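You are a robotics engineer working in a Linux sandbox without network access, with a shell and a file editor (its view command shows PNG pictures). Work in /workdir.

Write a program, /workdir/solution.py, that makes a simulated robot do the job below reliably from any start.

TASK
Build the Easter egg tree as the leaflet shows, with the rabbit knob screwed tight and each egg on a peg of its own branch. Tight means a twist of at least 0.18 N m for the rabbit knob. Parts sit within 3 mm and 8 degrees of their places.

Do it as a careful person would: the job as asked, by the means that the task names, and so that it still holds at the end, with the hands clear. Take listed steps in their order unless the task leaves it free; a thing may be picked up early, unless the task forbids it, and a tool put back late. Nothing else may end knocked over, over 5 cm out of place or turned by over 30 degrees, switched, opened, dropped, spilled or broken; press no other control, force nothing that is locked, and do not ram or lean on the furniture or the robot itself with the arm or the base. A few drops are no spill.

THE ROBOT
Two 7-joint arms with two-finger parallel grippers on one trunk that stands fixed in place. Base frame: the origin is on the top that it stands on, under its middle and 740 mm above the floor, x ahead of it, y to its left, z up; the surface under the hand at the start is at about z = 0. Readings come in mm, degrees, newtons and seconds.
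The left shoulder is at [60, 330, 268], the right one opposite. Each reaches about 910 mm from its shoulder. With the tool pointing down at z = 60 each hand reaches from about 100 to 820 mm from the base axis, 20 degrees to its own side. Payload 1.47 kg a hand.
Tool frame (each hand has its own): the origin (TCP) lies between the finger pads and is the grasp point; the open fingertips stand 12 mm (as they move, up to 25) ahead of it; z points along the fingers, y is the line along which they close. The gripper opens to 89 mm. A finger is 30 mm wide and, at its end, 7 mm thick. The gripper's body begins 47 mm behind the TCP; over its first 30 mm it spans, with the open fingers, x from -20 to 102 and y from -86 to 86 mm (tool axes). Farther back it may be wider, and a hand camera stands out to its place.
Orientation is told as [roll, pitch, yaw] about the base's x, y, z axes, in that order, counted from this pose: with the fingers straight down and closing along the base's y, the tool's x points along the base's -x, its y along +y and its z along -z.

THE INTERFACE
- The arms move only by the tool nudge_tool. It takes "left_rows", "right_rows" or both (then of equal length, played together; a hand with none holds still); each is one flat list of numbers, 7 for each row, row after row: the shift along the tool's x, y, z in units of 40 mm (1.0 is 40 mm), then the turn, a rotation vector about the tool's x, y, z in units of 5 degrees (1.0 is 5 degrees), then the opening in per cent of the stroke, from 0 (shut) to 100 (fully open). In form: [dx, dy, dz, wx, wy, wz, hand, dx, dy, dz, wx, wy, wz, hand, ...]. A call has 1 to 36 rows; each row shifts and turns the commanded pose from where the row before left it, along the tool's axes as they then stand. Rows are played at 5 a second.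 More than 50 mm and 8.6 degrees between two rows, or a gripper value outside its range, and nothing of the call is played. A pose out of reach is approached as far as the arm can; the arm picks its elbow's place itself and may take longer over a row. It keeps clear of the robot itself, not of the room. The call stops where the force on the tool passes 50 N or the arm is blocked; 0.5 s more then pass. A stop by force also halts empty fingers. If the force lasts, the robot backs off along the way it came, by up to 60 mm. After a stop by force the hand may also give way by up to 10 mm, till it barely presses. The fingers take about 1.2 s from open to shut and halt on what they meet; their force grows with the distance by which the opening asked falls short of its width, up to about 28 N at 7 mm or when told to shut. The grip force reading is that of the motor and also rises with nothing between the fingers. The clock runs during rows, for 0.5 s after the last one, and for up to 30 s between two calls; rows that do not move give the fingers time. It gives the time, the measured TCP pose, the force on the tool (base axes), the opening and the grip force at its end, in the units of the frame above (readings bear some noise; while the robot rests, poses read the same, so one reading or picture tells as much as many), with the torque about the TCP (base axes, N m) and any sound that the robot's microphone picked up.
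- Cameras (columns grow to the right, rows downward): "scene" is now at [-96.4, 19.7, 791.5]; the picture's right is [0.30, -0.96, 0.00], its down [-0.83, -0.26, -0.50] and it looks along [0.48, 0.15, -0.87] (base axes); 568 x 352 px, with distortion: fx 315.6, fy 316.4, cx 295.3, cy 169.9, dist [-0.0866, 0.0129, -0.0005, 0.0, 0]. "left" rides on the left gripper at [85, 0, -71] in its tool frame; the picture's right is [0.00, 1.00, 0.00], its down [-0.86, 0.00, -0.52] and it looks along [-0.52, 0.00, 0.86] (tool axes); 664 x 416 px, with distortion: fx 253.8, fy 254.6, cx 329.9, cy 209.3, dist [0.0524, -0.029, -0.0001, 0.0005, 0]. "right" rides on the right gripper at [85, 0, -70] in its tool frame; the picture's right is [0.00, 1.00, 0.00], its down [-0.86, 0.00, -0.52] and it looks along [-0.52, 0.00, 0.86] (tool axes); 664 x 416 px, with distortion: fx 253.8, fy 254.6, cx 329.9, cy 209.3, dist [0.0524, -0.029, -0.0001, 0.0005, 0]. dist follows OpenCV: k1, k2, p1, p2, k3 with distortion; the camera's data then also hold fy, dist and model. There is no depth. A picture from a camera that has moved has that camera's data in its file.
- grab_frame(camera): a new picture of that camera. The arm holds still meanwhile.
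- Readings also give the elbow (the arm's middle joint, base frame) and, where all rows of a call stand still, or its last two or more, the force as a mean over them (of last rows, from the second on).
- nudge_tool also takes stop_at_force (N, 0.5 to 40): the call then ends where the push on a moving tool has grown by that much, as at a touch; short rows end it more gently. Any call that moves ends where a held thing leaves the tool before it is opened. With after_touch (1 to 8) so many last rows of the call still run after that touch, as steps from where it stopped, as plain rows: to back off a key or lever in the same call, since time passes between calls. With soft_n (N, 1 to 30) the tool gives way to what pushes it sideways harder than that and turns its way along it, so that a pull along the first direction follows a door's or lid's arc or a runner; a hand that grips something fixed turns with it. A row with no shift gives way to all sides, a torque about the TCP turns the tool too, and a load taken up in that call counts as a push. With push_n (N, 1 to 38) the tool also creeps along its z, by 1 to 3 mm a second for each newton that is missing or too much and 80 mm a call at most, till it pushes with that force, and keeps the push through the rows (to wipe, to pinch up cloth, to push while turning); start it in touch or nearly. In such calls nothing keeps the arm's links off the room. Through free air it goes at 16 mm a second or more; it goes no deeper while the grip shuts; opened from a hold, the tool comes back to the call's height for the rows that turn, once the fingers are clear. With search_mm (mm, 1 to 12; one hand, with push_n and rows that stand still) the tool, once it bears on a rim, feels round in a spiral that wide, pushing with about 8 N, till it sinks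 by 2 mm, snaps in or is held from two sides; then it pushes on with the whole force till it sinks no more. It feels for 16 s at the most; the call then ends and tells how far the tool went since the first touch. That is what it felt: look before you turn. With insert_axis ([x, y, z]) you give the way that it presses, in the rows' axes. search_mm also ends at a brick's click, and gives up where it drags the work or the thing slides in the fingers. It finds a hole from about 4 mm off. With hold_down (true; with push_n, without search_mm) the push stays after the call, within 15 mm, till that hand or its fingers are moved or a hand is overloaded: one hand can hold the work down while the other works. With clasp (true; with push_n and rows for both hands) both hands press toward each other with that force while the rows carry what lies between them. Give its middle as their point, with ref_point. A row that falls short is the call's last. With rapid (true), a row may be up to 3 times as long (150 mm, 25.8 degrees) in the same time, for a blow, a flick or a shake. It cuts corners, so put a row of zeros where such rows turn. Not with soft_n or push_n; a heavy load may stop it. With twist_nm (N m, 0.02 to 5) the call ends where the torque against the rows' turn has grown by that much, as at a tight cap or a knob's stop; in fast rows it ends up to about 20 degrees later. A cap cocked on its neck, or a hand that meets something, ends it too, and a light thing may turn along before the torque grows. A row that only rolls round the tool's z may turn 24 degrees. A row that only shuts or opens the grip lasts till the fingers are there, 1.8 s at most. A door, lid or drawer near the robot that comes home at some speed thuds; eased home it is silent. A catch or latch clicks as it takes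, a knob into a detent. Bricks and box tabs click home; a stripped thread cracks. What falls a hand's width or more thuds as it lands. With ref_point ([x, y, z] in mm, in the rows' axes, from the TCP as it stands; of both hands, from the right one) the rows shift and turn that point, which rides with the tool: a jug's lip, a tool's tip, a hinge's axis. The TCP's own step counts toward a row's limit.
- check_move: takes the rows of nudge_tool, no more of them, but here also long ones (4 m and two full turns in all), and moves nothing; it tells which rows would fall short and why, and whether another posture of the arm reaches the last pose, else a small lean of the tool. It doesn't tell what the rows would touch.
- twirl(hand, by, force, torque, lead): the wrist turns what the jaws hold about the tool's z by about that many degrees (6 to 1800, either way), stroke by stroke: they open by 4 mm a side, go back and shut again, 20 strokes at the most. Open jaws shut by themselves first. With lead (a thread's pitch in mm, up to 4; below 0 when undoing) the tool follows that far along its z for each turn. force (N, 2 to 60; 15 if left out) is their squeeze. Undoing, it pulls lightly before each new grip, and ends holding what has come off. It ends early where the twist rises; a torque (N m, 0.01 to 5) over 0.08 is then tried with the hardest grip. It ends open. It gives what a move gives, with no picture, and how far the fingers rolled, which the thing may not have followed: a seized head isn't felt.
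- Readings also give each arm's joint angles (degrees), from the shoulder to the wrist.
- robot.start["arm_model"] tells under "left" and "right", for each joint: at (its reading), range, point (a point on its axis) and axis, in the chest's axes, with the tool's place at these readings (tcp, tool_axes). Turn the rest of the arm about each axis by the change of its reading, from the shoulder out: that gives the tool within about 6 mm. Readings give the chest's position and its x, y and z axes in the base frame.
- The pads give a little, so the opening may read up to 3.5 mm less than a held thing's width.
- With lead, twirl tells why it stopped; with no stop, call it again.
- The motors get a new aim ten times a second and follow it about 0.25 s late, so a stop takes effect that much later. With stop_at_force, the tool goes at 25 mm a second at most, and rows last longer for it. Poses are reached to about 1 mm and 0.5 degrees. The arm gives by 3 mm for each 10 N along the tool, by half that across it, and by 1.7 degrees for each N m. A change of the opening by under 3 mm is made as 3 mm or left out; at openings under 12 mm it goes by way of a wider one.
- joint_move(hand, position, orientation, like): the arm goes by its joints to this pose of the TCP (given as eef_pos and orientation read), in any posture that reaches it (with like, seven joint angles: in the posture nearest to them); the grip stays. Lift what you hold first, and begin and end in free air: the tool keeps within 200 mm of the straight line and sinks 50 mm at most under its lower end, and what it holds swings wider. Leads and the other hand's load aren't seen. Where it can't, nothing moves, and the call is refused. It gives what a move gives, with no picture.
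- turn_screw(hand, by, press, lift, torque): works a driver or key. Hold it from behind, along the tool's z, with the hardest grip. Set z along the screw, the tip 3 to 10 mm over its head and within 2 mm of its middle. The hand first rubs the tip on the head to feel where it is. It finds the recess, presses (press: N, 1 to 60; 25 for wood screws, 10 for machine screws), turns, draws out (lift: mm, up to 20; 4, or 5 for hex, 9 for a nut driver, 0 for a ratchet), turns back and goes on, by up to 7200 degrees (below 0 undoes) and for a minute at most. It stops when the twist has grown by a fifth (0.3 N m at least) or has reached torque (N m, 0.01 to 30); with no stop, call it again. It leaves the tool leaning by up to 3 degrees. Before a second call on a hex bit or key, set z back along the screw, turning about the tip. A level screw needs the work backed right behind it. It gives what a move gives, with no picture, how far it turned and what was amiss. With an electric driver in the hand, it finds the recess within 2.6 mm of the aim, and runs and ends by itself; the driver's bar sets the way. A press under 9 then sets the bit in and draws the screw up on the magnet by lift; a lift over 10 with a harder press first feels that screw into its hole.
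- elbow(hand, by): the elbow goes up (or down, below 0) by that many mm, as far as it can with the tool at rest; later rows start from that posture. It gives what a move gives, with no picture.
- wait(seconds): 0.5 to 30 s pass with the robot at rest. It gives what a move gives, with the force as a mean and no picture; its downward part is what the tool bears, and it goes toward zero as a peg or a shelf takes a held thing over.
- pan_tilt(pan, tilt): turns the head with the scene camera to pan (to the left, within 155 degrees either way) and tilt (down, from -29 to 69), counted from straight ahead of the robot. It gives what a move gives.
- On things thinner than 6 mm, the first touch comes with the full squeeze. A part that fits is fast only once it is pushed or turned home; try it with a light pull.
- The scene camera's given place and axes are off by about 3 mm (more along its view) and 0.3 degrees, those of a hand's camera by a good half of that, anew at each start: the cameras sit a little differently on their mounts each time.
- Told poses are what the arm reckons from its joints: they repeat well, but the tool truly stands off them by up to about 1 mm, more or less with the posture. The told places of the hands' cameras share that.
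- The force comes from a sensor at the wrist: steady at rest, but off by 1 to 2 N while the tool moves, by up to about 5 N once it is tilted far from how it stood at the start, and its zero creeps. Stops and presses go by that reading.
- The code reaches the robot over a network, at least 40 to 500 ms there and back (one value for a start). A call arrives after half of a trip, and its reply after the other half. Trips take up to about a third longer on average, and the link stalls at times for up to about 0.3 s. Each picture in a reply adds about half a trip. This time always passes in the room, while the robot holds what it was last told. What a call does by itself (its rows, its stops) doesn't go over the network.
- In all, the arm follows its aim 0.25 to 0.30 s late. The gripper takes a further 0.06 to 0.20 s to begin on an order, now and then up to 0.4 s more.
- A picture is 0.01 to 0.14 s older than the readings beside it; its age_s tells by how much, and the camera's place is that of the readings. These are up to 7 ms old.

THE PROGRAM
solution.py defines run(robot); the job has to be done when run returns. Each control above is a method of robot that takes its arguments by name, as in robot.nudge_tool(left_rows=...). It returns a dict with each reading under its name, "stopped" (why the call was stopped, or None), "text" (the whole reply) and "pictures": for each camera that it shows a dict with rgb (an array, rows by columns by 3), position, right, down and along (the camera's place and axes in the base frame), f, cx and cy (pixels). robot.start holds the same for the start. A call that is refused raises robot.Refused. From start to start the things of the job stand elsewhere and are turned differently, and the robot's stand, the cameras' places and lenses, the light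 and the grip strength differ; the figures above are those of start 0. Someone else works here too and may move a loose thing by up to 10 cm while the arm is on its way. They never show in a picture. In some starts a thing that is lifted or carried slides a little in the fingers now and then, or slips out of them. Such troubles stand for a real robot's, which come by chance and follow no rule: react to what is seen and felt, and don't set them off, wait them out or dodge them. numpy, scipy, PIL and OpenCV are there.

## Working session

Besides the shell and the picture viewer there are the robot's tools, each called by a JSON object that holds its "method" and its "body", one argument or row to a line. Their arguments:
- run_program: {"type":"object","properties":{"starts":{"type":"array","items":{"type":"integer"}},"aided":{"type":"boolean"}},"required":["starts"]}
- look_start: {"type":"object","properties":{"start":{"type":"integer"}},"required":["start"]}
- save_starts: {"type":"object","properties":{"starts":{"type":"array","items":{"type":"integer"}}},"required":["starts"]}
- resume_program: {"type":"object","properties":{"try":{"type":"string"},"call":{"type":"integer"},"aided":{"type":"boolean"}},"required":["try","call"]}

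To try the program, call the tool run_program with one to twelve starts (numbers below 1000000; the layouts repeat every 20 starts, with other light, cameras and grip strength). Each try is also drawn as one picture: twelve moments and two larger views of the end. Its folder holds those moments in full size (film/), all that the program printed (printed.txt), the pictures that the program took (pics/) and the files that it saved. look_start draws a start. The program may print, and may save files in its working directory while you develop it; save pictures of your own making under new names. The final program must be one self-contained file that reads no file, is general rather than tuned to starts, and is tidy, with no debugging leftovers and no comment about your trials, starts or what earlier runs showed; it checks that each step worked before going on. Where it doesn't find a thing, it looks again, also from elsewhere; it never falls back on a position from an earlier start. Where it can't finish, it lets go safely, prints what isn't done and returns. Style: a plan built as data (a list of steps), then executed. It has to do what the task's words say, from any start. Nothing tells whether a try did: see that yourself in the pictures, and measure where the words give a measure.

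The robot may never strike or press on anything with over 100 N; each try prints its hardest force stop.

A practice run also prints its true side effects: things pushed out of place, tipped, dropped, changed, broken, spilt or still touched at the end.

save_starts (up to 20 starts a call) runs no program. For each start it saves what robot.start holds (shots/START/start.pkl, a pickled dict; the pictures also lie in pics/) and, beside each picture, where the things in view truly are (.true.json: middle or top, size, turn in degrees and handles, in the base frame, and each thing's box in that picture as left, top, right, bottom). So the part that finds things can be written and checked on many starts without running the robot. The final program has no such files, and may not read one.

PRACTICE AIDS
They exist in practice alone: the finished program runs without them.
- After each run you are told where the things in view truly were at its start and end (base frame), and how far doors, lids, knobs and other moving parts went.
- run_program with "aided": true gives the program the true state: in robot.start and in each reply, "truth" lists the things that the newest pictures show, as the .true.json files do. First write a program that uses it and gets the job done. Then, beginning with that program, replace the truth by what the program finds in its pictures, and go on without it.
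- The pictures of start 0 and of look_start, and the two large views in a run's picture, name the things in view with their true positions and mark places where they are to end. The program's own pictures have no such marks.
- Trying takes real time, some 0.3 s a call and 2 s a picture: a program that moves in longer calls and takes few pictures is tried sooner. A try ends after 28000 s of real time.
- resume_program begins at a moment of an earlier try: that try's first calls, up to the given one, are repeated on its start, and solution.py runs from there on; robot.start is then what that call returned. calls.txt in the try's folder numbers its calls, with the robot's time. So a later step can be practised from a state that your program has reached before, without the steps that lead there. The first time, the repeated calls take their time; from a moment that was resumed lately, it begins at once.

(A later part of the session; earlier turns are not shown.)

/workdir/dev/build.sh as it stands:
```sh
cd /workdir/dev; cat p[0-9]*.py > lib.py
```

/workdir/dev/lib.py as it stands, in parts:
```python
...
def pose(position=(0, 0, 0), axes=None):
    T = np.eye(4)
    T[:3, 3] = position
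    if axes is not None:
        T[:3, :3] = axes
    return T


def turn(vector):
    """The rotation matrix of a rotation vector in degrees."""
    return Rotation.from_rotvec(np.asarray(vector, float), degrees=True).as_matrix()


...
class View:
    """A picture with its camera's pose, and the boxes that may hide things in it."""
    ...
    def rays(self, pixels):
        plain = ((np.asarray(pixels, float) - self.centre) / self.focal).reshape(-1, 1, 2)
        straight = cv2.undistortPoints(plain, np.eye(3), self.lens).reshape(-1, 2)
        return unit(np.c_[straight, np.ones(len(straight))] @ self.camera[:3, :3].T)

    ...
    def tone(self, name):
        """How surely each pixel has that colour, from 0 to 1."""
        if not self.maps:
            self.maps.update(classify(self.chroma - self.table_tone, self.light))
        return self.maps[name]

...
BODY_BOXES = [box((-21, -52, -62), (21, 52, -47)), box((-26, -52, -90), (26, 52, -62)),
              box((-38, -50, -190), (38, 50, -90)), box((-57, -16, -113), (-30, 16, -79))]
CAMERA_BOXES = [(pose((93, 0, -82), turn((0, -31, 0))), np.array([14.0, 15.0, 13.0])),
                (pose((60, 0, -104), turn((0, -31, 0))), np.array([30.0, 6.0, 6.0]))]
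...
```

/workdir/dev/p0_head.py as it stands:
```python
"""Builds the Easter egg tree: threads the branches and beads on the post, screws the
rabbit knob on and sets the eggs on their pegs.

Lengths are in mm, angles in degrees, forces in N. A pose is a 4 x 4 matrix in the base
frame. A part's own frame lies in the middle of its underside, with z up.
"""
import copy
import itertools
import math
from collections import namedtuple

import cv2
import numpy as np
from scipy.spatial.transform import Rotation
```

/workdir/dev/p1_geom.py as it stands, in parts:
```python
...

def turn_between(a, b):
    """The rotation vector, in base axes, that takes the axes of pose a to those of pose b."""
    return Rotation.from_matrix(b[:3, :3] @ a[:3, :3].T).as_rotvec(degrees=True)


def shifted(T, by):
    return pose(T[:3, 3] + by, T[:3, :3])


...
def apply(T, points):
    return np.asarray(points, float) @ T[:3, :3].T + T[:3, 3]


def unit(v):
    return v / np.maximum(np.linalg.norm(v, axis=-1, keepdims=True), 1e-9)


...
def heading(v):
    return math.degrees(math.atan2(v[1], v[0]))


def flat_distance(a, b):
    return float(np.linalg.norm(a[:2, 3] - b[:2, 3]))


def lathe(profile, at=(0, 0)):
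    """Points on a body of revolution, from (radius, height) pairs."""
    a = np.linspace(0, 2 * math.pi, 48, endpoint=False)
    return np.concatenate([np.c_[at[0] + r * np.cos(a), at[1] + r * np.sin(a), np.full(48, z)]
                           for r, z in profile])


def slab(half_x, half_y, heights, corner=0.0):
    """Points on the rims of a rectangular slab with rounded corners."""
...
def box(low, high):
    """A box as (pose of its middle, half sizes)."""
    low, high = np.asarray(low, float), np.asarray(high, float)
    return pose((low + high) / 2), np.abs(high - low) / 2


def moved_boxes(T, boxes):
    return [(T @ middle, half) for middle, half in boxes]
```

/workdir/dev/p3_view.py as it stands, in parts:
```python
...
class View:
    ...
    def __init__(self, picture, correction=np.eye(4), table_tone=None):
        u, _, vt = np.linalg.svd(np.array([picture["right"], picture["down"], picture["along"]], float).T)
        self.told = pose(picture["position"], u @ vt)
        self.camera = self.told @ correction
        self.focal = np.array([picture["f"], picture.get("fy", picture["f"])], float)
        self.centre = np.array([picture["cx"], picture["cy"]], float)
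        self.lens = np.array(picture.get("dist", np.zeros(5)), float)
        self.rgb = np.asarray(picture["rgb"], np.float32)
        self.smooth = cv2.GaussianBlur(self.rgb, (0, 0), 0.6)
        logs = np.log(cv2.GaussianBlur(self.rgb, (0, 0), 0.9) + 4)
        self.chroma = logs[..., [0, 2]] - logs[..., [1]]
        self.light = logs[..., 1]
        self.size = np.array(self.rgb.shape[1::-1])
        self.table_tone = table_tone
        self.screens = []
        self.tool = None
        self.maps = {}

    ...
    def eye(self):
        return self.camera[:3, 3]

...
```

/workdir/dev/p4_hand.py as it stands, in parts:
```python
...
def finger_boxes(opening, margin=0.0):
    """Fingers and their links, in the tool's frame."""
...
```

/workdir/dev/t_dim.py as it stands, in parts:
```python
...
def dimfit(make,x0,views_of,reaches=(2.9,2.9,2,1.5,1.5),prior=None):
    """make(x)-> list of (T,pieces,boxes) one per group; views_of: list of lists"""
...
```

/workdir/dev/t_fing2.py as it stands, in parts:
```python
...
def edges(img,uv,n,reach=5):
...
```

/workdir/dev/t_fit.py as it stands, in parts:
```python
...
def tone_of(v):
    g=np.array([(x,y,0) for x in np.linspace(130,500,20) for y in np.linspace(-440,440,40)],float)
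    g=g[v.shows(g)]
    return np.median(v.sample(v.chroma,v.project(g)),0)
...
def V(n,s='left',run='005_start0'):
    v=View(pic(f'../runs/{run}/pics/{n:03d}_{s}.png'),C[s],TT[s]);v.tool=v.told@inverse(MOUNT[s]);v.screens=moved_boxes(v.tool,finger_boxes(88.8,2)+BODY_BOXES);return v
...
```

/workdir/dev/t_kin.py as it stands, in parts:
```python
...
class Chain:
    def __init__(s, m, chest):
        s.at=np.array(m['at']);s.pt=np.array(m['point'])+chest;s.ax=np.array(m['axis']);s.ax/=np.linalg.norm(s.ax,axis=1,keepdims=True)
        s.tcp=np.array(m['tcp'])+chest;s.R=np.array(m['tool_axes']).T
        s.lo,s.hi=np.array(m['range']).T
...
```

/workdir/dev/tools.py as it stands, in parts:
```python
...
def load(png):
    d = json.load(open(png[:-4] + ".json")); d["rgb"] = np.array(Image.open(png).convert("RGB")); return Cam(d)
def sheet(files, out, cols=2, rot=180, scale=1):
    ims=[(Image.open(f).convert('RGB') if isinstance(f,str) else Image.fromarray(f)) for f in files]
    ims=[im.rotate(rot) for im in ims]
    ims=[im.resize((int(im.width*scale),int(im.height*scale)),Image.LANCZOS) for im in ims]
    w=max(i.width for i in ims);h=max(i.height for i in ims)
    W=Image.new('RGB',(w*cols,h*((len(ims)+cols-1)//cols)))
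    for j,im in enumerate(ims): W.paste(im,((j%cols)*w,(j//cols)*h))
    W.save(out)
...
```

View /workdir/pics/a.png

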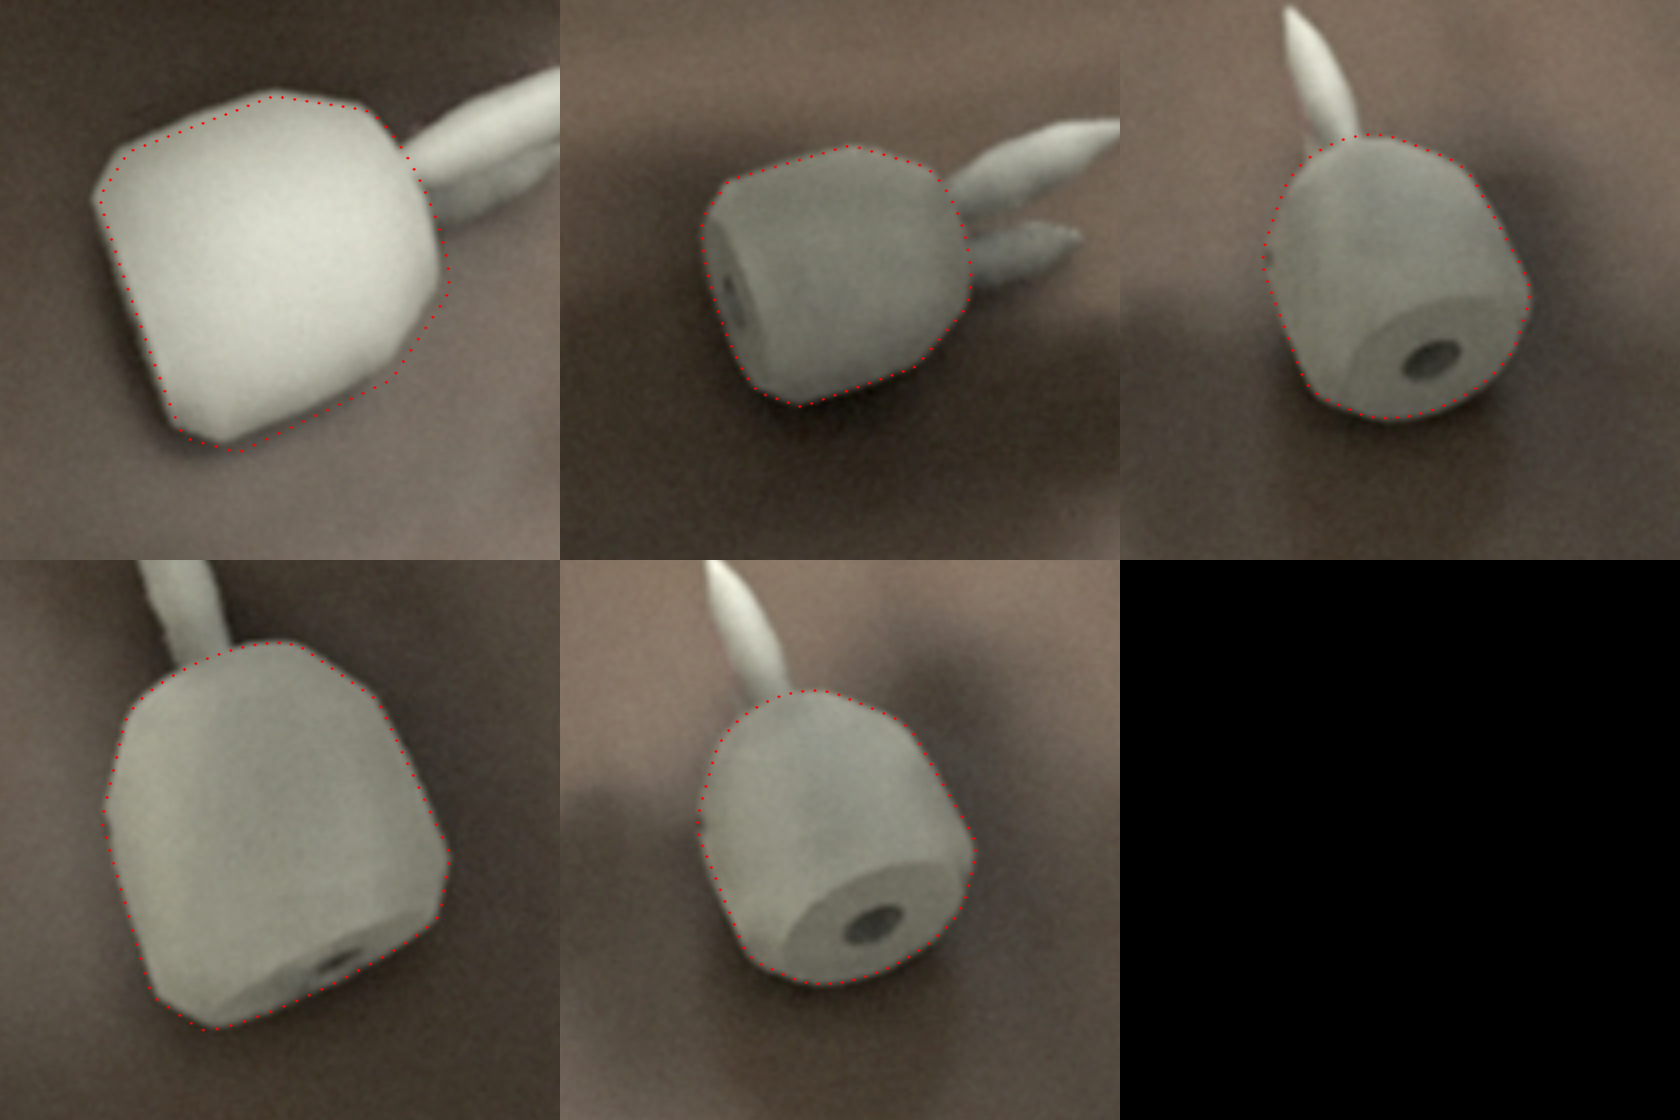

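```bash
cd /workdir/dev; ls ../runs/004_start0/pics; cat > t_leaf.py <<'E'
from t_dim import *
import os
fs=sorted(glob.glob('../runs/004_start0/pics/*.png'))
fs=[f for f in fs if '000_' not in f]
sheet(fs[:6],'../pics/a.png',3,rot=0)
for f in fs: print(f,pic(f)['position'])
E
python3 t_leaf.py; python3 - <<'E'
import sys;sys.path.insert(0,'/workdir/dev')
from tools import *
sheet([f'/workdir/shots/{i}/pics/000_scene.png' for i in (2,5,8,9,10,13,14,15,16)],'/workdir/pics/b.png',3,rot=0,scale=1.15)
E
```

```text
000_left.json
000_left.png
000_right.json
000_right.png
000_scene.json
000_scene.png
003_left.json
003_left.png
006_left.json
006_left.png
008_left.json
008_left.png
010_left.json
010_left.png
013_left.json
013_left.png
015_left.json
015_left.png
left [0.93 1.47 1.5 ] 0.9339622641509434 [ 0.16 -0.19]
right [1.07 2.07 1.61] 0.9056603773584906 [ 0.12 -0.15]
../runs/004_start0/pics/003_left.png [384.5, 309.7, 399.5]
../runs/004_start0/pics/006_left.png [384.4, 175.1, 400.4]
../runs/004_start0/pics/008_left.png [383.8, 39.4, 398.7]
../runs/004_start0/pics/010_left.png [374.6, 309.8, 308.3]
../runs/004_start0/pics/013_left.png [375.2, 174.9, 311.1]
../runs/004_start0/pics/015_left.png [373.8, 39.8, 308.5]
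```

View /workdir/pics/a.png

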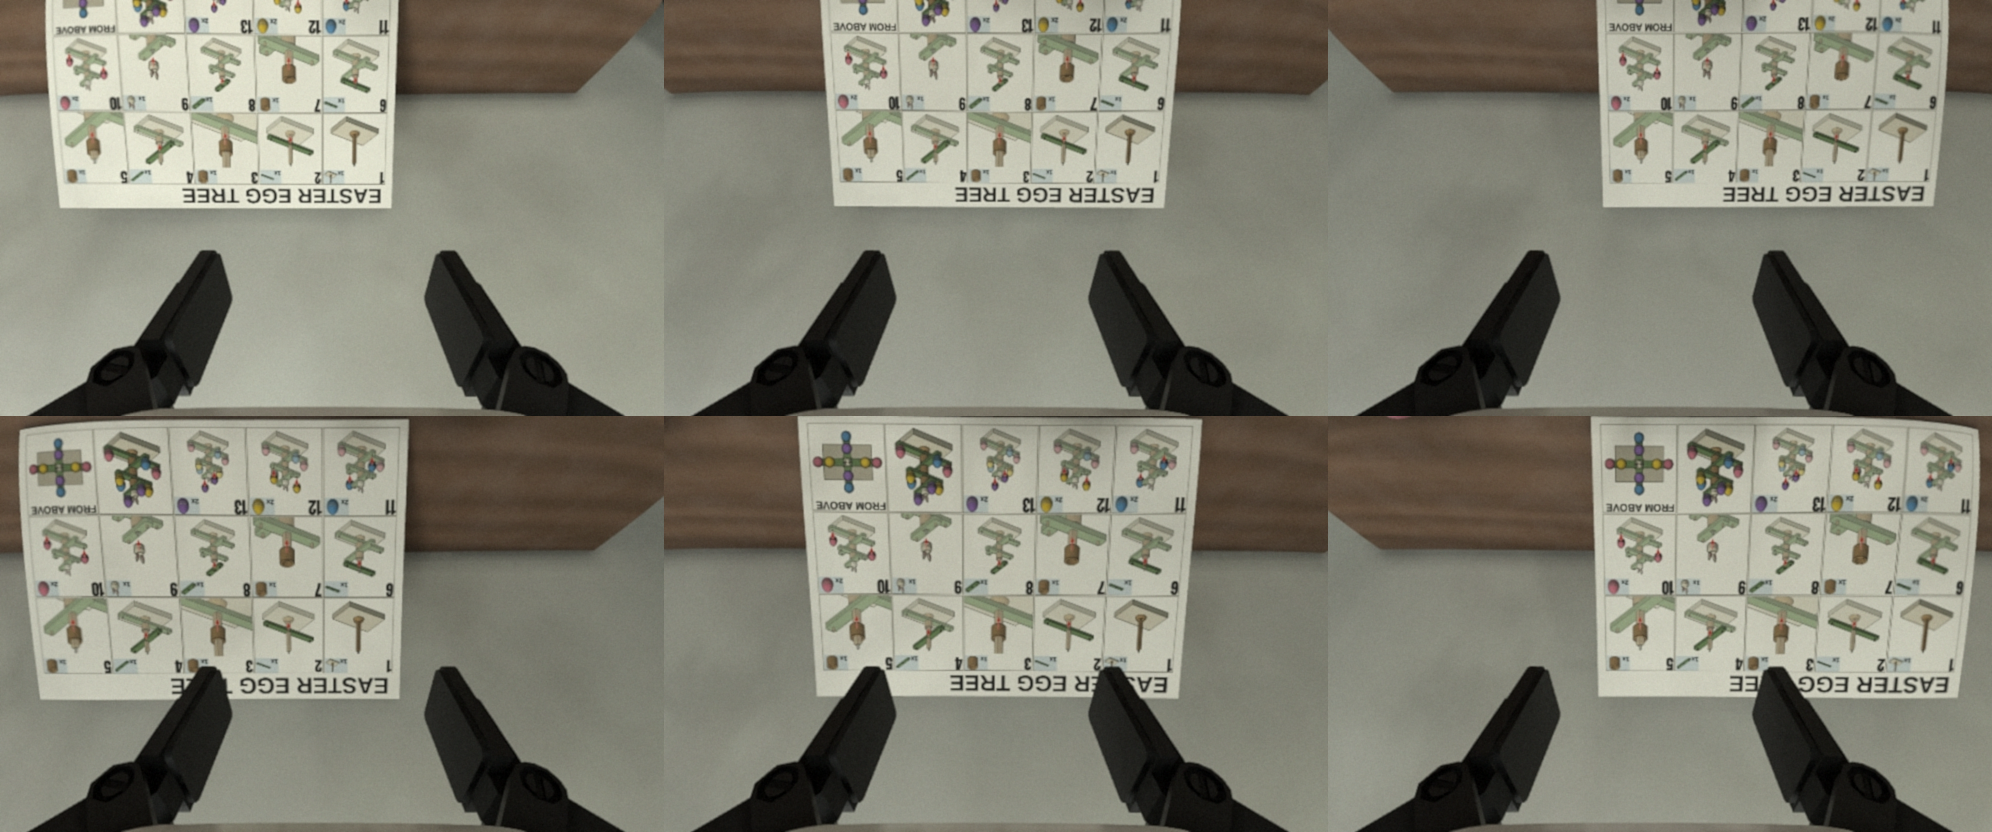

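View /workdir/pics/b.png

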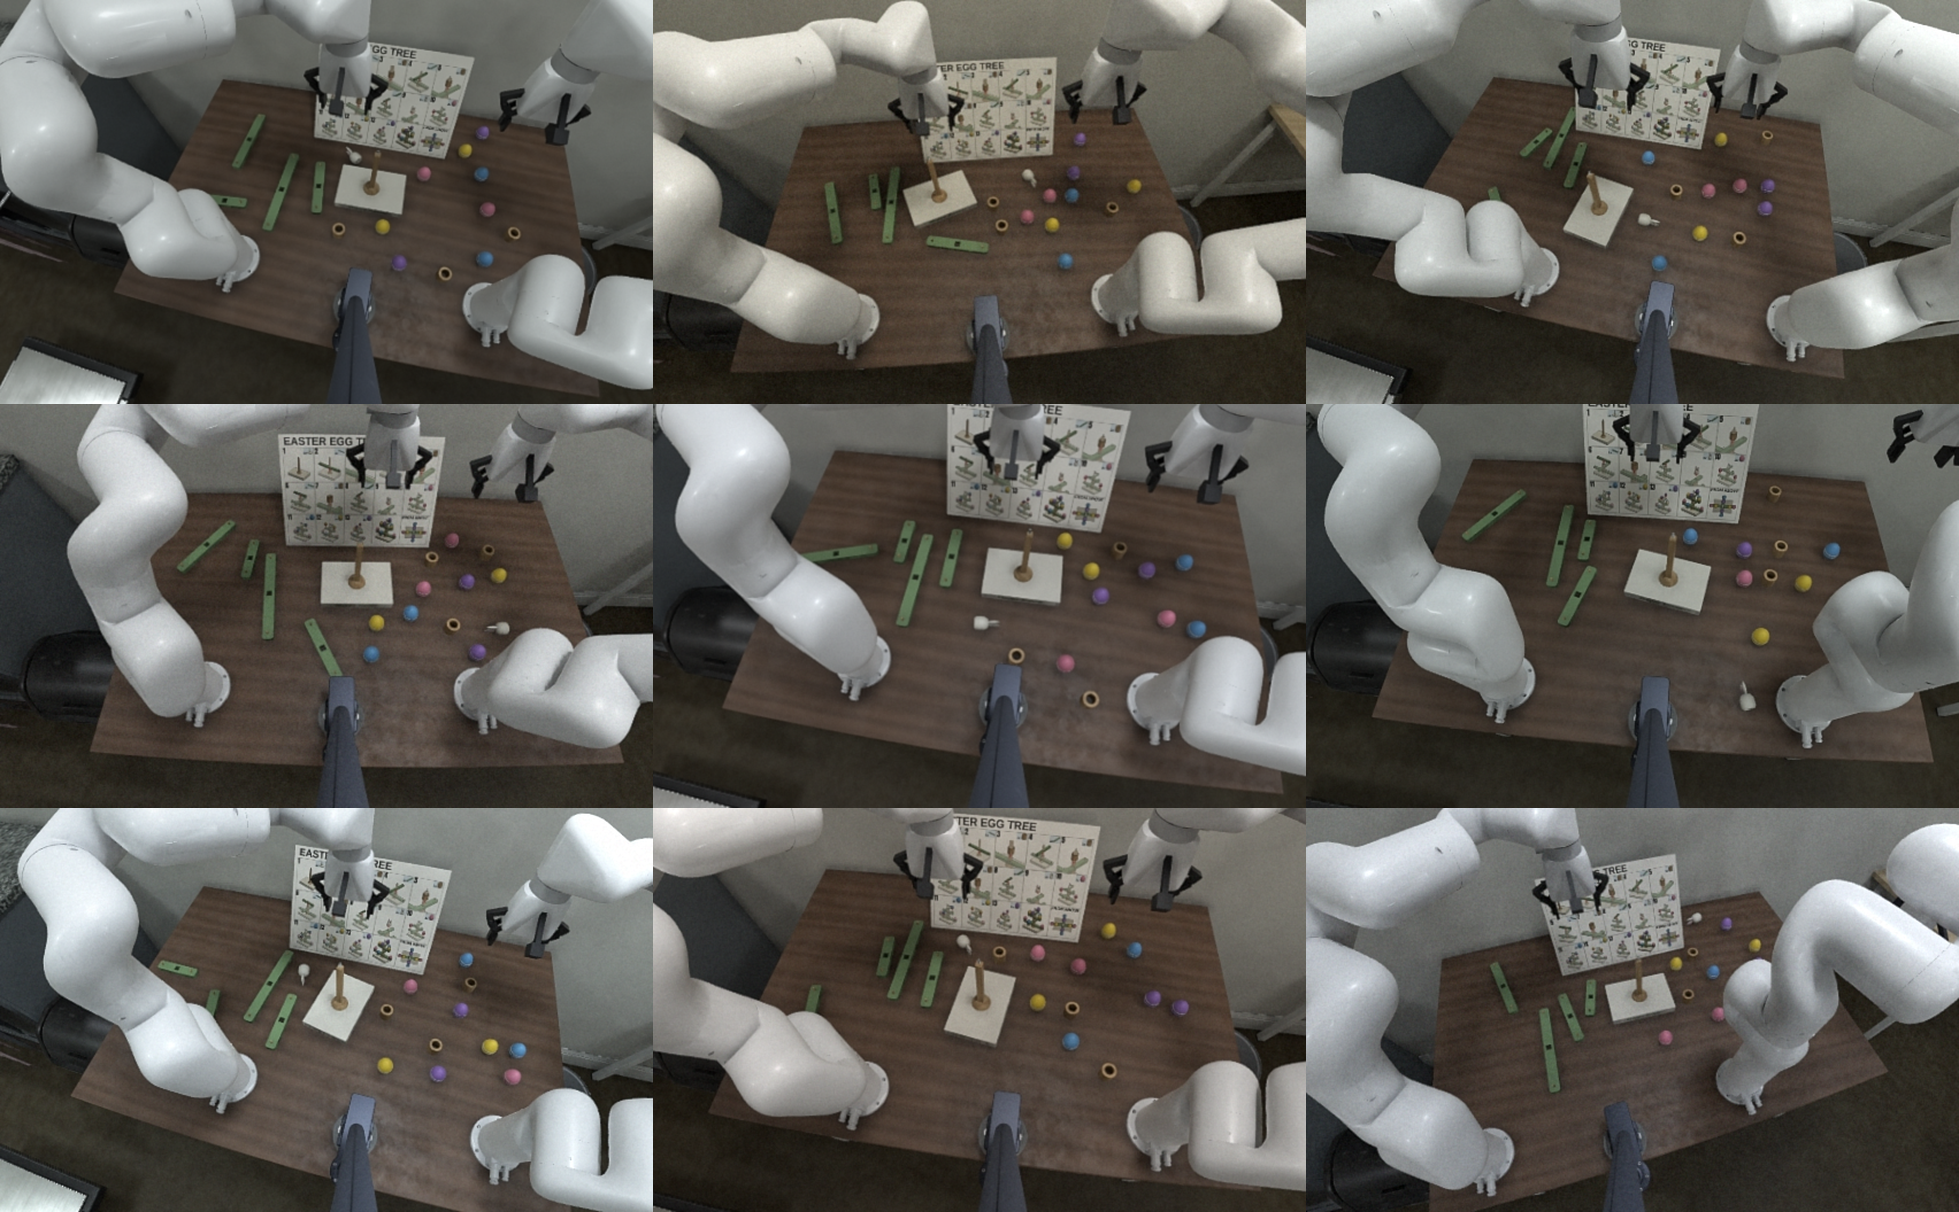

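```bash
cd /workdir/dev; cat > t_leaf.py <<'E'
from t_dim import *
s4=pickle.load(open('../shots/0/start.pkl','rb'))
vs=[V(n,'left','004_start0') for n in (3,6,8,10,13,15)]
def tri(obs):
    A=np.zeros((3,3));b=np.zeros(3)
    for c,uv in obs:
        d=c.rays(np.array([uv],float))[0];M=np.eye(3)-np.outer(d,d);A+=M;b+=M@c.eye
    return np.linalg.solve(A,b)
o=[(0,0),(664,0),(1328,0),(0,416),(664,416),(1328,416)]
def T(l): return tri([(vs[i],(x-o[i][0],y-o[i][1])) for i,x,y in l])
print(T([(0,391,208),(1,1164,207),(2,1933,206),(3,399,698),(4,1178,698),(5,1958,697)]))
print(T([(0,60,208),(1,834,206),(2,1603,206),(3,40,699),(4,817,696),(5,1598,696)]))
print(T([(3,408,420),(4,1202,419),(5,1978,430)]),T([(3,20,430),(4,798,418),(5,1591,417)]))
print(T([(0,576,93),(1,1308,95),(3,594,550)]),T([(2,1394,93),(1,672,94),(5,1381,549)]))
def lf(x):
    px,py,yaw,hw,L,a,z0=x
    return [(pose((px,py,z0),turn((0,0,yaw))@turn((0,a,0))),[Piece(np.array([(0,y,z) for y in np.linspace(-hw,hw,9) for z in np.linspace(0,L,9)]))],[])]
dimfit(lf,[545,170,0,215,303,30,2],[vs],reaches=(2.9,2.9,2.9,2,1.5))
E
python3 t_leaf.py
```

```text
left [0.93 1.47 1.5 ] 0.9339622641509434 [ 0.16 -0.19]
right [1.07 2.07 1.61] 0.9056603773584906 [ 0.12 -0.15]
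[686.66 390.24 264.89]
[685.88 -30.62 264.63]
[536.15 390.33   6.94] [535.01 -28.56   6.24]
[756.37 789.79  -9.64] [ 756.37 -473.23  -12.26]
[539.77 175.12  -0.29 204.96 291.98  30.01  12.15] med 0.19 1384
```

```bash
cd /workdir/dev; python3 - <<'E'
s=open('p1_geom.py').read()
s=s.replace('''def turn_between(''','''def nearest_rotation(matrix):
    u, _, vt = np.linalg.svd(np.asarray(matrix, float))
    return u @ vt


def turn_between(''')
s=s.replace('''def flat_distance(a, b):''','''def wrapped(degrees):
    return (degrees + 180) % 360 - 180


def spun(degrees, position=(0, 0, 0)):
    return pose(position, turn((0, 0, degrees)))


def flat_distance(a, b):''')
s+='''def moved_balls(T, balls):
    return np.c_[apply(T, balls[:, :3]), balls[:, 3]]


def corners(boxes):
    signs = np.array(list(itertools.product((-1, 1), repeat=3)))
    return np.array([apply(middle, signs * half) for middle, half in boxes])


def box_gaps(points, boxes):
    """The distance of each point from each box, below 0 inside it; the boxes make the first axis."""
    frames = np.array([middle for middle, _ in boxes], np.float32)
    halves = np.array([half for _, half in boxes], np.float32)[:, None]
    beyond = np.abs((points.reshape(-1, 3).astype(np.float32) - frames[:, None, :3, 3]) @ frames[:, :3, :3]) - halves
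    gaps = np.linalg.norm(np.maximum(beyond, 0), axis=-1) + np.minimum(beyond.max(-1), 0)
    return gaps.reshape(len(boxes), *points.shape[:-1])


'''
open('p1_geom.py','w').write(s)
s=open('p3_view.py').read()
s=s.replace('''        u, _, vt = np.linalg.svd(np.array([picture["right"], picture["down"], picture["along"]], float).T)
        self.told = pose(picture["position"], u @ vt)
''','''        self.told = pose(picture["position"], nearest_rotation([picture[k] for k in ("right", "down", "along")]).T)
''')
open('p3_view.py','w').write(s)
E
cat > p2_parts.py <<'E'
# ---------------------------------------------------------------- the parts

# A convex piece of a part, whose outline can be looked for. Pieces with a tone are
# searched from afar by their colour; sharp ones are then measured by their edges.
Piece = namedtuple("Piece", "points tone sharp depth", defaults=(None, True, 6.0))
# Boxes and balls (x, y, z, radius) both fill the part; spins are the turns that leave it the same.
Shape = namedtuple("Shape", "family tone width middle height spins pieces boxes balls")

BRANCH_THICKNESS, PEG_TOP, BEAD_HEIGHT = 14.0, 25.0, 34.0
PLATE_TOP, COLLAR_TOP, POST_TOP, STUD_TOP = 25.0, 36.0, 197.0, 209.0
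BRANCH_LENGTHS = {"longest branch": 260.0, "long branch": 218.0, "short branch": 170.0,
                  "shortest branch": 130.0}
EGG_COLOURS = ("pink", "blue", "yellow", "purple")
EGG_PROFILE = [(11.0, 0), (14.4, 3), (16.6, 7), (18.4, 12), (19.0, 17), (19.0, 22), (18.3, 27), (17.0, 32),
               (14.9, 37), (11.9, 42), (8.0, 46), (3.8, 48.7), (0.0, 50)]
KNOB_PROFILE = [(12.7, 0), (15.9, 4), (15.9, 21), (11.0, 30)]
ALL_ROUND = range(0, 360, 15)


def peg_reach(kind):
    return BRANCH_LENGTHS[kind] / 2 - 15.0


def peg_piece(x):
    return Piece(lathe([(2.9, BRANCH_THICKNESS), (2.9, PEG_TOP - 1.2), (1.9, PEG_TOP - 0.2)], (x, 0)))


def branch_shape(kind):
    half, reach = BRANCH_LENGTHS[kind] / 2, peg_reach(kind)
    pieces = [Piece(slab(half, 14, (0, BRANCH_THICKNESS), 6), "green", False, 12),
              Piece(slab(half - 0.2, 13.9, (BRANCH_THICKNESS,), 6)), Piece(slab(7.45, 7.45, (BRANCH_THICKNESS,))),
              peg_piece(reach), peg_piece(-reach)]
    balls = [(x, y, 7, 8) for x in np.linspace(7 - half, half - 7, int(half / 5)) for y in (-6.5, 6.5)]
    balls += [(x, 0, PEG_TOP - 4, 4.5) for x in (-reach, reach)]
    return Shape("branch", "green", 28.0, 7.0, PEG_TOP, (0, 180), pieces,
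                 [box((-half, -14, 0), (half, 14, BRANCH_THICKNESS))], np.array(balls))


def egg_shape(colour):
    boxes = [box((-12, -12, 0), (12, 12, 47)), box((-16.5, -16.5, 7), (16.5, 16.5, 35))]
    return Shape("egg", colour, 38.0, 22.0, 50.0, ALL_ROUND, [Piece(lathe(EGG_PROFILE), colour, True, 15)],
                 boxes, np.array([(0, 0, 19.5, 19.5), (0, 0, 35, 15)]))


def bead_shape():
    pieces = [Piece(lathe([(16.9, 0), (16.9, BEAD_HEIGHT)]), "wood", True, 5), Piece(lathe([(11.15, BEAD_HEIGHT)]))]
    balls = [(x, y, z, 10) for x in (-5.5, 5.5) for y in (-5.5, 5.5) for z in (7, 17, 27)]
    return Shape("bead", "wood", 33.0, 17.0, BEAD_HEIGHT, ALL_ROUND, pieces,
                 [box((-15, -15, 0), (15, 15, BEAD_HEIGHT))], np.array(balls))


def knob_shape():
    return Shape("knob", "white", 32.0, 14.0, 59.0, ALL_ROUND, [Piece(lathe(KNOB_PROFILE), "white", True, 12)],
                 [box((-14, -14, 0), (14, 14, 30)), box((-10, -10, 30), (10, 10, 59))],
                 np.array([(0, 0, 14, 17), (0, 0, 36, 11), (0, 0, 48, 13)]))


def foot_shape():
    post = np.r_[slab(6.9, 6.9, np.arange(COLLAR_TOP, POST_TOP - 6, 12)), slab(6.9, 6.9, (POST_TOP - 3,)),
                 slab(4, 4, (POST_TOP,))]
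    pieces = [Piece(slab(95, 65, (0, PLATE_TOP), 1), "white", False, 30), Piece(slab(94.7, 64.7, (PLATE_TOP,), 1)),
              Piece(post), Piece(lathe([(2.8, POST_TOP), (2.8, STUD_TOP - 1), (2, STUD_TOP)]))]
    balls = [(x, y, 12, 14) for x in np.linspace(-84, 84, 11) for y in np.linspace(-54, 54, 8)]
    balls += [(0, 0, 22, 19)] + [(0, 0, z, 9) for z in np.linspace(44, POST_TOP - 6, 19)] + [(0, 0, STUD_TOP - 4, 4)]
    boxes = [box((-95, -65, 0), (95, 65, PLATE_TOP)), box((-18, -18, PLATE_TOP), (18, 18, COLLAR_TOP)),
             box((-7, -7, COLLAR_TOP), (7, 7, POST_TOP - 2))]
    return Shape("foot", "white", 130.0, 12.0, STUD_TOP, (0, 180), pieces, boxes, np.array(balls))


SHAPES = {**{kind: branch_shape(kind) for kind in BRANCH_LENGTHS},
          **{colour + " egg": egg_shape(colour) for colour in EGG_COLOURS},
          "bead": bead_shape(), "rabbit knob": knob_shape(), "foot": foot_shape()}


class Thing:
    """One part, with its pose; `distance` is how far off the camera was that measured it."""

    def __init__(self, kind, where, distance=0.0):
        self.kind, self.shape, self.pose, self.distance = kind, SHAPES[kind], where, distance

    @property
    def middle(self):
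        return apply(self.pose, (0, 0, self.shape.middle))

    @property
    def upright(self):
        return self.pose[2, 2] > 0.9

    @property
    def boxes(self):
        return moved_boxes(self.pose, self.shape.boxes)

    @property
    def balls(self):
        return moved_balls(self.pose, self.shape.balls)


E
cat > p5_arm.py <<'E'
# ---------------------------------------------------------------- the arms' geometry

def tool_pose(position, facing, lean=0.0):
    """The tool with its camera toward the heading `facing`; a lean above 0 tips the hand toward the camera."""
    return pose(position, turn((0, 0, facing)) @ turn((0, lean, 0)) * (1, -1, -1))


def facing_of(T):
    return heading(T[:3, 1]) + 90


def lean_of(T):
    return math.degrees(math.atan2(-T[2, 0], -T[2, 2]))


class Chain:
    """The joints of one arm. The methods take many postures at once, as rows of angles."""

    def __init__(self, model, chest):
        self.points = apply(chest, model["point"])
        self.axes = unit(np.array(model["axis"]) @ chest[:3, :3].T)
        self.rest = np.array(model["at"])
        self.rest_tool = chest @ pose(model["tcp"], nearest_rotation(model["tool_axes"]).T)
        self.low, self.high = np.array(model["range"]).T
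        self.shoulder, self.sense = self.points[0], np.sign(self.axes[0, 2])
        self.twists = np.zeros((7, 4, 4))
        self.twists[:, :3, :3] = np.cross(np.eye(3), self.axes[:, None])
        self.twists[:, :3, 3] = np.cross(self.points, self.axes)

    def forward(self, joints):
        """The tool's pose, and a point on each joint's axis with its direction."""
        a = np.radians(joints - self.rest).T[..., None, None]
        twists = self.twists[:, None]
        steps = np.eye(4) + np.sin(a) * twists + (1 - np.cos(a)) * (twists @ twists)
        links = np.stack(list(itertools.accumulate(steps, np.matmul)), 1)
        points = (links[..., :3, :3] @ self.points[..., None])[..., 0] + links[..., :3, 3]
        return links[:, -1] @ self.rest_tool, points, (links[..., :3, :3] @ self.axes[..., None])[..., 0]

    def toward(self, joints, targets, rounds):
        """The postures that reach the targets by the least turning of joints, and whether they do."""
        for _ in range(rounds):
            tool, points, axes = self.forward(joints)
            jacobian = np.concatenate([np.cross(axes, tool[:, None, :3, 3] - points) / 1000, axes], -1)
            swing = Rotation.from_matrix(targets[:, :3, :3] @ tool[:, :3, :3].swapaxes(1, 2)).as_rotvec()
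            miss = np.c_[(targets[:, :3, 3] - tool[:, :3, 3]) / 1000, swing]
            pull = np.linalg.solve(jacobian.swapaxes(1, 2) @ jacobian + 1e-5 * np.eye(6), miss[..., None])
            step = np.degrees(jacobian @ pull)[..., 0]
            joints = joints + step * np.minimum(1, 25 / (np.abs(step).max(1, keepdims=True) + 1e-9))
        return joints, np.abs(step).max(1) < 1.5

    def plain(self, targets, swivel=0.0):
        """The postures at the targets with the elbow up, or swung aside by `swivel`."""
        seeds = []
        for T in targets:
            azimuth = self.polar(shifted(T, -200 * T[:3, 2]))[1]
            roll = wrapped(facing_of(T) - azimuth)
            seeds.append([self.sense * azimuth - swivel, 0, swivel, 120, 0, 60, -self.sense * roll])
        return self.toward(np.array(seeds), np.array(targets), 14)

    def follow(self, joints, path):
        """The postures that the arm passes on a path, or None if it cannot keep to it."""
        postures = [np.asarray(joints, float)]
        for T in path:
            joints, reached = self.toward(postures[-1][None], T[None], 2)
            if not reached[0] or self.slack(joints)[0] < 0 or np.abs(joints[0] - postures[-1]).max() > 22:
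                return None
            postures.append(joints[0])
        return np.array(postures)

    def slack(self, joints):
        """How many degrees are left before a joint comes near its stop or the arm near full stretch."""
        return np.minimum(np.minimum(joints - self.low, self.high - joints).min(-1) - 5, joints[..., 3] - 32)

    def polar(self, T):
        """A tool pose as distance and azimuth from the shoulder, height, facing from that azimuth, and lean."""
        offset = T[:2, 3] - self.shoulder[:2]
        return np.array([np.linalg.norm(offset), heading(offset), T[2, 3], wrapped(facing_of(T) - heading(offset)),
                         lean_of(T)])

    def from_polar(self, distance, azimuth, height, roll, lean):
        position = apply(spun(azimuth, (*self.shoulder[:2], 0)), (distance, 0, height))
        return tool_pose(position, azimuth + roll, lean)

    def path(self, waypoints, stride=36.0):
        """Poses through the waypoints, a stride apart at most, that swing round the shoulder."""
        poses = []
        for a, b in itertools.pairwise(waypoints):
            start, end = self.polar(a), self.polar(b)
            change = end - start
            if abs(change[3]) > 330:
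                change[3] = wrapped(change[3])
            length = math.hypot(change[0], change[2], math.radians(change[1]) * max(start[0], end[0]))
            count = math.ceil(max(length, 4.6 * math.hypot(change[1] + change[3], change[4])) / stride)
            poses += [self.from_polar(*(start + change * k / count)) for k in range(1, count)] + [b]
        return poses

    def balls(self, joints):
        """Balls that cover the links from the upper arm to the wrist."""
        _, points, _ = self.forward(joints)
        spans = [(0, 2, 0.5, 72), (0, 2, 0.8, 72), (2, 3, 0.5, 92), (3, 4, 0.25, 72), (3, 4, 0.5, 64), (3, 4, 0.75, 60),
                 (4, 5, 0, 62)]
        balls = [np.c_[points[:, a] + share * (points[:, b] - points[:, a]), np.full(len(points), radius)]
                 for a, b, share, radius in spans]
        tool = self.forward(joints)[0]
        balls += [np.c_[tool[:, :3, 3] - back * tool[:, :3, 2], np.full(len(points), 46)] for back in (190, 245)]
        return np.stack(balls, 1)

    def base_balls(self, shoulder_radius):
        """Balls that cover the arm's foot and column."""
        rim = lathe([(52, 4)], self.shoulder[:2])[::2]
        column = [(*self.shoulder[:2], z, 50) for z in range(30, 200, 25)]
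        return np.r_[np.c_[rim, np.full(len(rim), 13)], column, [(*self.shoulder, shoulder_radius)]]


def hand_boxes(opening):
    return [*finger_boxes(opening), *BODY_BOXES, *CAMERA_BOXES]


class Obstacles:
    """What a hand has to keep clear of: balls, large boxes and the table."""

    def __init__(self, balls, boxes):
        self.balls, self.boxes = np.concatenate(balls), boxes

    def gaps(self, tools, boxes):
        """For each box riding on the tool, its least distance from anything over these poses."""
        tools, points = np.array(tools), corners(boxes)
        local = (self.balls[:, :3] - tools[:, None, :3, 3]) @ tools[:, :3, :3]
        radii = np.broadcast_to(self.balls[:, 3], local.shape[:2])
        outside = np.maximum(points.min((0, 1)) - local, local - points.max((0, 1))).max(-1)
        near = outside - radii < 30
        gaps = (box_gaps(local[near], boxes) - radii[near]).min(1, initial=30)
        points = points[:, None] @ tools[:, :3, :3].swapaxes(1, 2) + tools[:, None, :3, 3]
        return np.minimum(gaps, np.minimum(box_gaps(points, self.boxes).min(0), points[..., 2] + 1).min((1, 2)))

    def arm_gap(self, chain, postures):
        """For each posture, the least distance of the arm's links from anything but its own base."""
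        links = chain.balls(postures)
        others = self.balls[np.linalg.norm(self.balls[:, :2] - chain.shoulder[:2], axis=1) > 60]
        apart = cdist(links[..., :3].reshape(-1, 3), others[:, :3]) - others[:, 3]
        gaps = np.minimum(apart.min(1).reshape(links.shape[:2]), box_gaps(links[..., :3], self.boxes).min(0))
        return (np.minimum(gaps, links[..., 2]) - links[..., 3]).min(1)


E
sed -i 's/^from scipy.spatial.transform import Rotation/from scipy.spatial.distance import cdist\nfrom scipy.spatial.transform import Rotation/' p0_head.py
sh build.sh; python3 --version; cat > t_arm.py <<'E'
from vt import *
st=pickle.load(open('../shots/0/start.pkl','rb'))
chest=pose(st['chest position'],np.array(st['chest axes']).T)
for s in ('left','right'):
    c=Chain(st['arm_model'][s],chest)
    print(c.forward(np.array([st[s+'_joint angles']]))[0][0],st[s+'_eef_pos'])
    Ts=[c.from_polar(r,az,z,roll,lean) for r,az,z,roll,lean in [(350,0,380,0,0),(350,-30,380,90,0),(350,30,40,-150,0),(110,0,43,0,0),(160,0,43,0,0),(700,0,43,0,0),(750,0,43,0,0),(600,0,380,0,0),(200,0,380,0,0),(400,0,40,90,40),(400,0,40,0,40),(400,0,40,160,40),(400,0,40,0,-55),(400,0,40,90,-55)]]
    t=time.time();q,ok=c.plain(Ts);print(time.time()-t);print(np.c_[q,ok,c.slack(q)])
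    t=time.time();p=c.path([Ts[0],Ts[1],Ts[2]]);qq=c.follow(q[0],p);print(len(p),time.time()-t,qq[-1])
E
python3 t_arm.py
```

```text
Python 3.13.15
[[ -1.     0.     0.   352.38]
 [  0.     1.     0.   169.84]
 [ -0.     0.    -1.   356.52]
 [  0.     0.     0.     1.  ]] [352.8, 170.1, 356.6]
0.0033240318298339844
[[   0.    -23.81    0.    115.14   -0.     88.67    0.      1.     60.86]
 [  30.    -23.8     0.    115.13   -0.     88.67   90.01    1.     60.87]
 [ -30.      0.34    0.    153.66   -0.01   26.   -149.99    1.     20.01]
 [   0.14 -132.21    0.42  203.58    0.36  108.67   -0.01    0.    -27.58]
 [   0.    -56.48    0.01  190.78    0.     45.71    0.      1.    -14.78]
 [   0.     60.64    0.     54.64   -0.01   64.73    0.01    1.     22.64]
 [  -0.02   75.48    0.09   27.49   -0.09   77.03    0.03    0.     -4.51]
 [   0.     32.55    0.     46.7    -0.01  100.75    0.01    1.     14.7 ]
 [   0.    -52.15   -0.    131.84   -0.    100.31    0.      1.     44.16]
 [ -18.56   17.77    1.35  133.2    48.35   54.48   34.88    1.     42.8 ]
 [   0.     35.1     0.    102.28   -0.01   82.62    0.01    1.     70.28]
 [  41.32    6.73  -41.52  151.83  133.25   22.51   31.77    1.     24.17]
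 [  -0.01   38.84    0.02  165.48    0.01  -79.32   -0.01    1.     10.52]
 [  25.54   26.24   -1.61  126.89  -52.82   68.37  153.33    1.     16.67]]
31 0.010097980499267578 [   6.76    0.42  -36.67  153.66    0.57   26.   -150.42]
[[  -1.     -0.      0.    422.35]
 [  -0.      1.     -0.   -188.51]
 [  -0.     -0.     -1.    310.58]
 [   0.      0.      0.      1.  ]] [422.1, -188.5, 310.5]
0.0028858184814453125
[[   0.    -23.78    0.    115.13    0.     88.65    0.      1.     60.87]
 [ -30.    -23.81    0.01  115.15    0.     88.66  -89.99    1.     60.85]
 [  29.99    0.35   -0.    153.66   -0.01   25.98  149.99    1.     20.01]
 [  -0.14 -132.19   -0.55  203.6    -0.46  108.62    0.06    0.    -27.6 ]
 [   0.02  -56.29    0.01  190.74    0.01   45.55    0.02    1.    -14.74]
 [   0.01   60.71   -0.01   54.5     0.     64.79    0.      1.     22.5 ]
 [   0.04   75.48   -0.12   27.48    0.11   77.03   -0.02    0.     -4.52]
 [   0.01   32.62   -0.01   46.59   -0.    100.79    0.      1.     14.59]
 [   0.    -52.12    0.01  131.84    0.01  100.28    0.      1.     44.16]
 [  18.58   17.79   -1.36  133.19  -48.37   54.47  -34.85    1.     42.81]
 [   0.01   35.14    0.    102.26   -0.     82.61    0.01    1.     70.26]
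 [ -41.33    6.76   41.53  151.85 -133.31   22.55  -31.72    1.     24.15]
 [  -0.06   38.79    0.08  165.47    0.03  -79.26   -0.05    1.     10.53]
 [ -25.53   26.24    1.61  126.9    52.82   68.36 -153.33    1.     16.67]]
31 0.009914636611938477 [ -6.74   0.44  36.62 153.66  -0.62  25.98 150.43]
```

```bash
cd /workdir/dev; cat > t_map.py <<'E'
from t_fit import *
COL={'table':(60,40,30),'white':(255,255,255),'wood':(255,140,0),'green':(0,200,0),'pink':(255,100,180),'blue':(0,100,255),'yellow':(255,255,0),'purple':(150,0,255)}
def cmap(v): return np.clip(sum(v.tone(k)[...,None]*np.array(c) for k,c in COL.items()),0,255).astype(np.uint8)
if __name__=='__main__':
    ims=[]
    for i,s in ((5,'scene'),(10,'scene'),(15,'scene'),(3,'left'),(7,'right'),(12,'right')):
        st=pickle.load(open(f'../shots/{i}/start.pkl','rb'));v=View(st['pictures'][s]);v.table_tone=tone_of(v);t=time.time();ims.append(cmap(v));print(time.time()-t)
    ims+=[cmap(V(42)),cmap(V(51)),cmap(V(61,'right'))]
    sheet(ims,'../pics/a.png',3,rot=0)
E
python3 t_map.py
```

```text
left [0.93 1.47 1.5 ] 0.9339622641509434 [ 0.16 -0.19]
right [1.07 2.07 1.61] 0.9056603773584906 [ 0.12 -0.15]
0.08388686180114746
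0.04990983009338379
0.048185110092163086
0.09348273277282715
0.07258915901184082
0.06944394111633301
```

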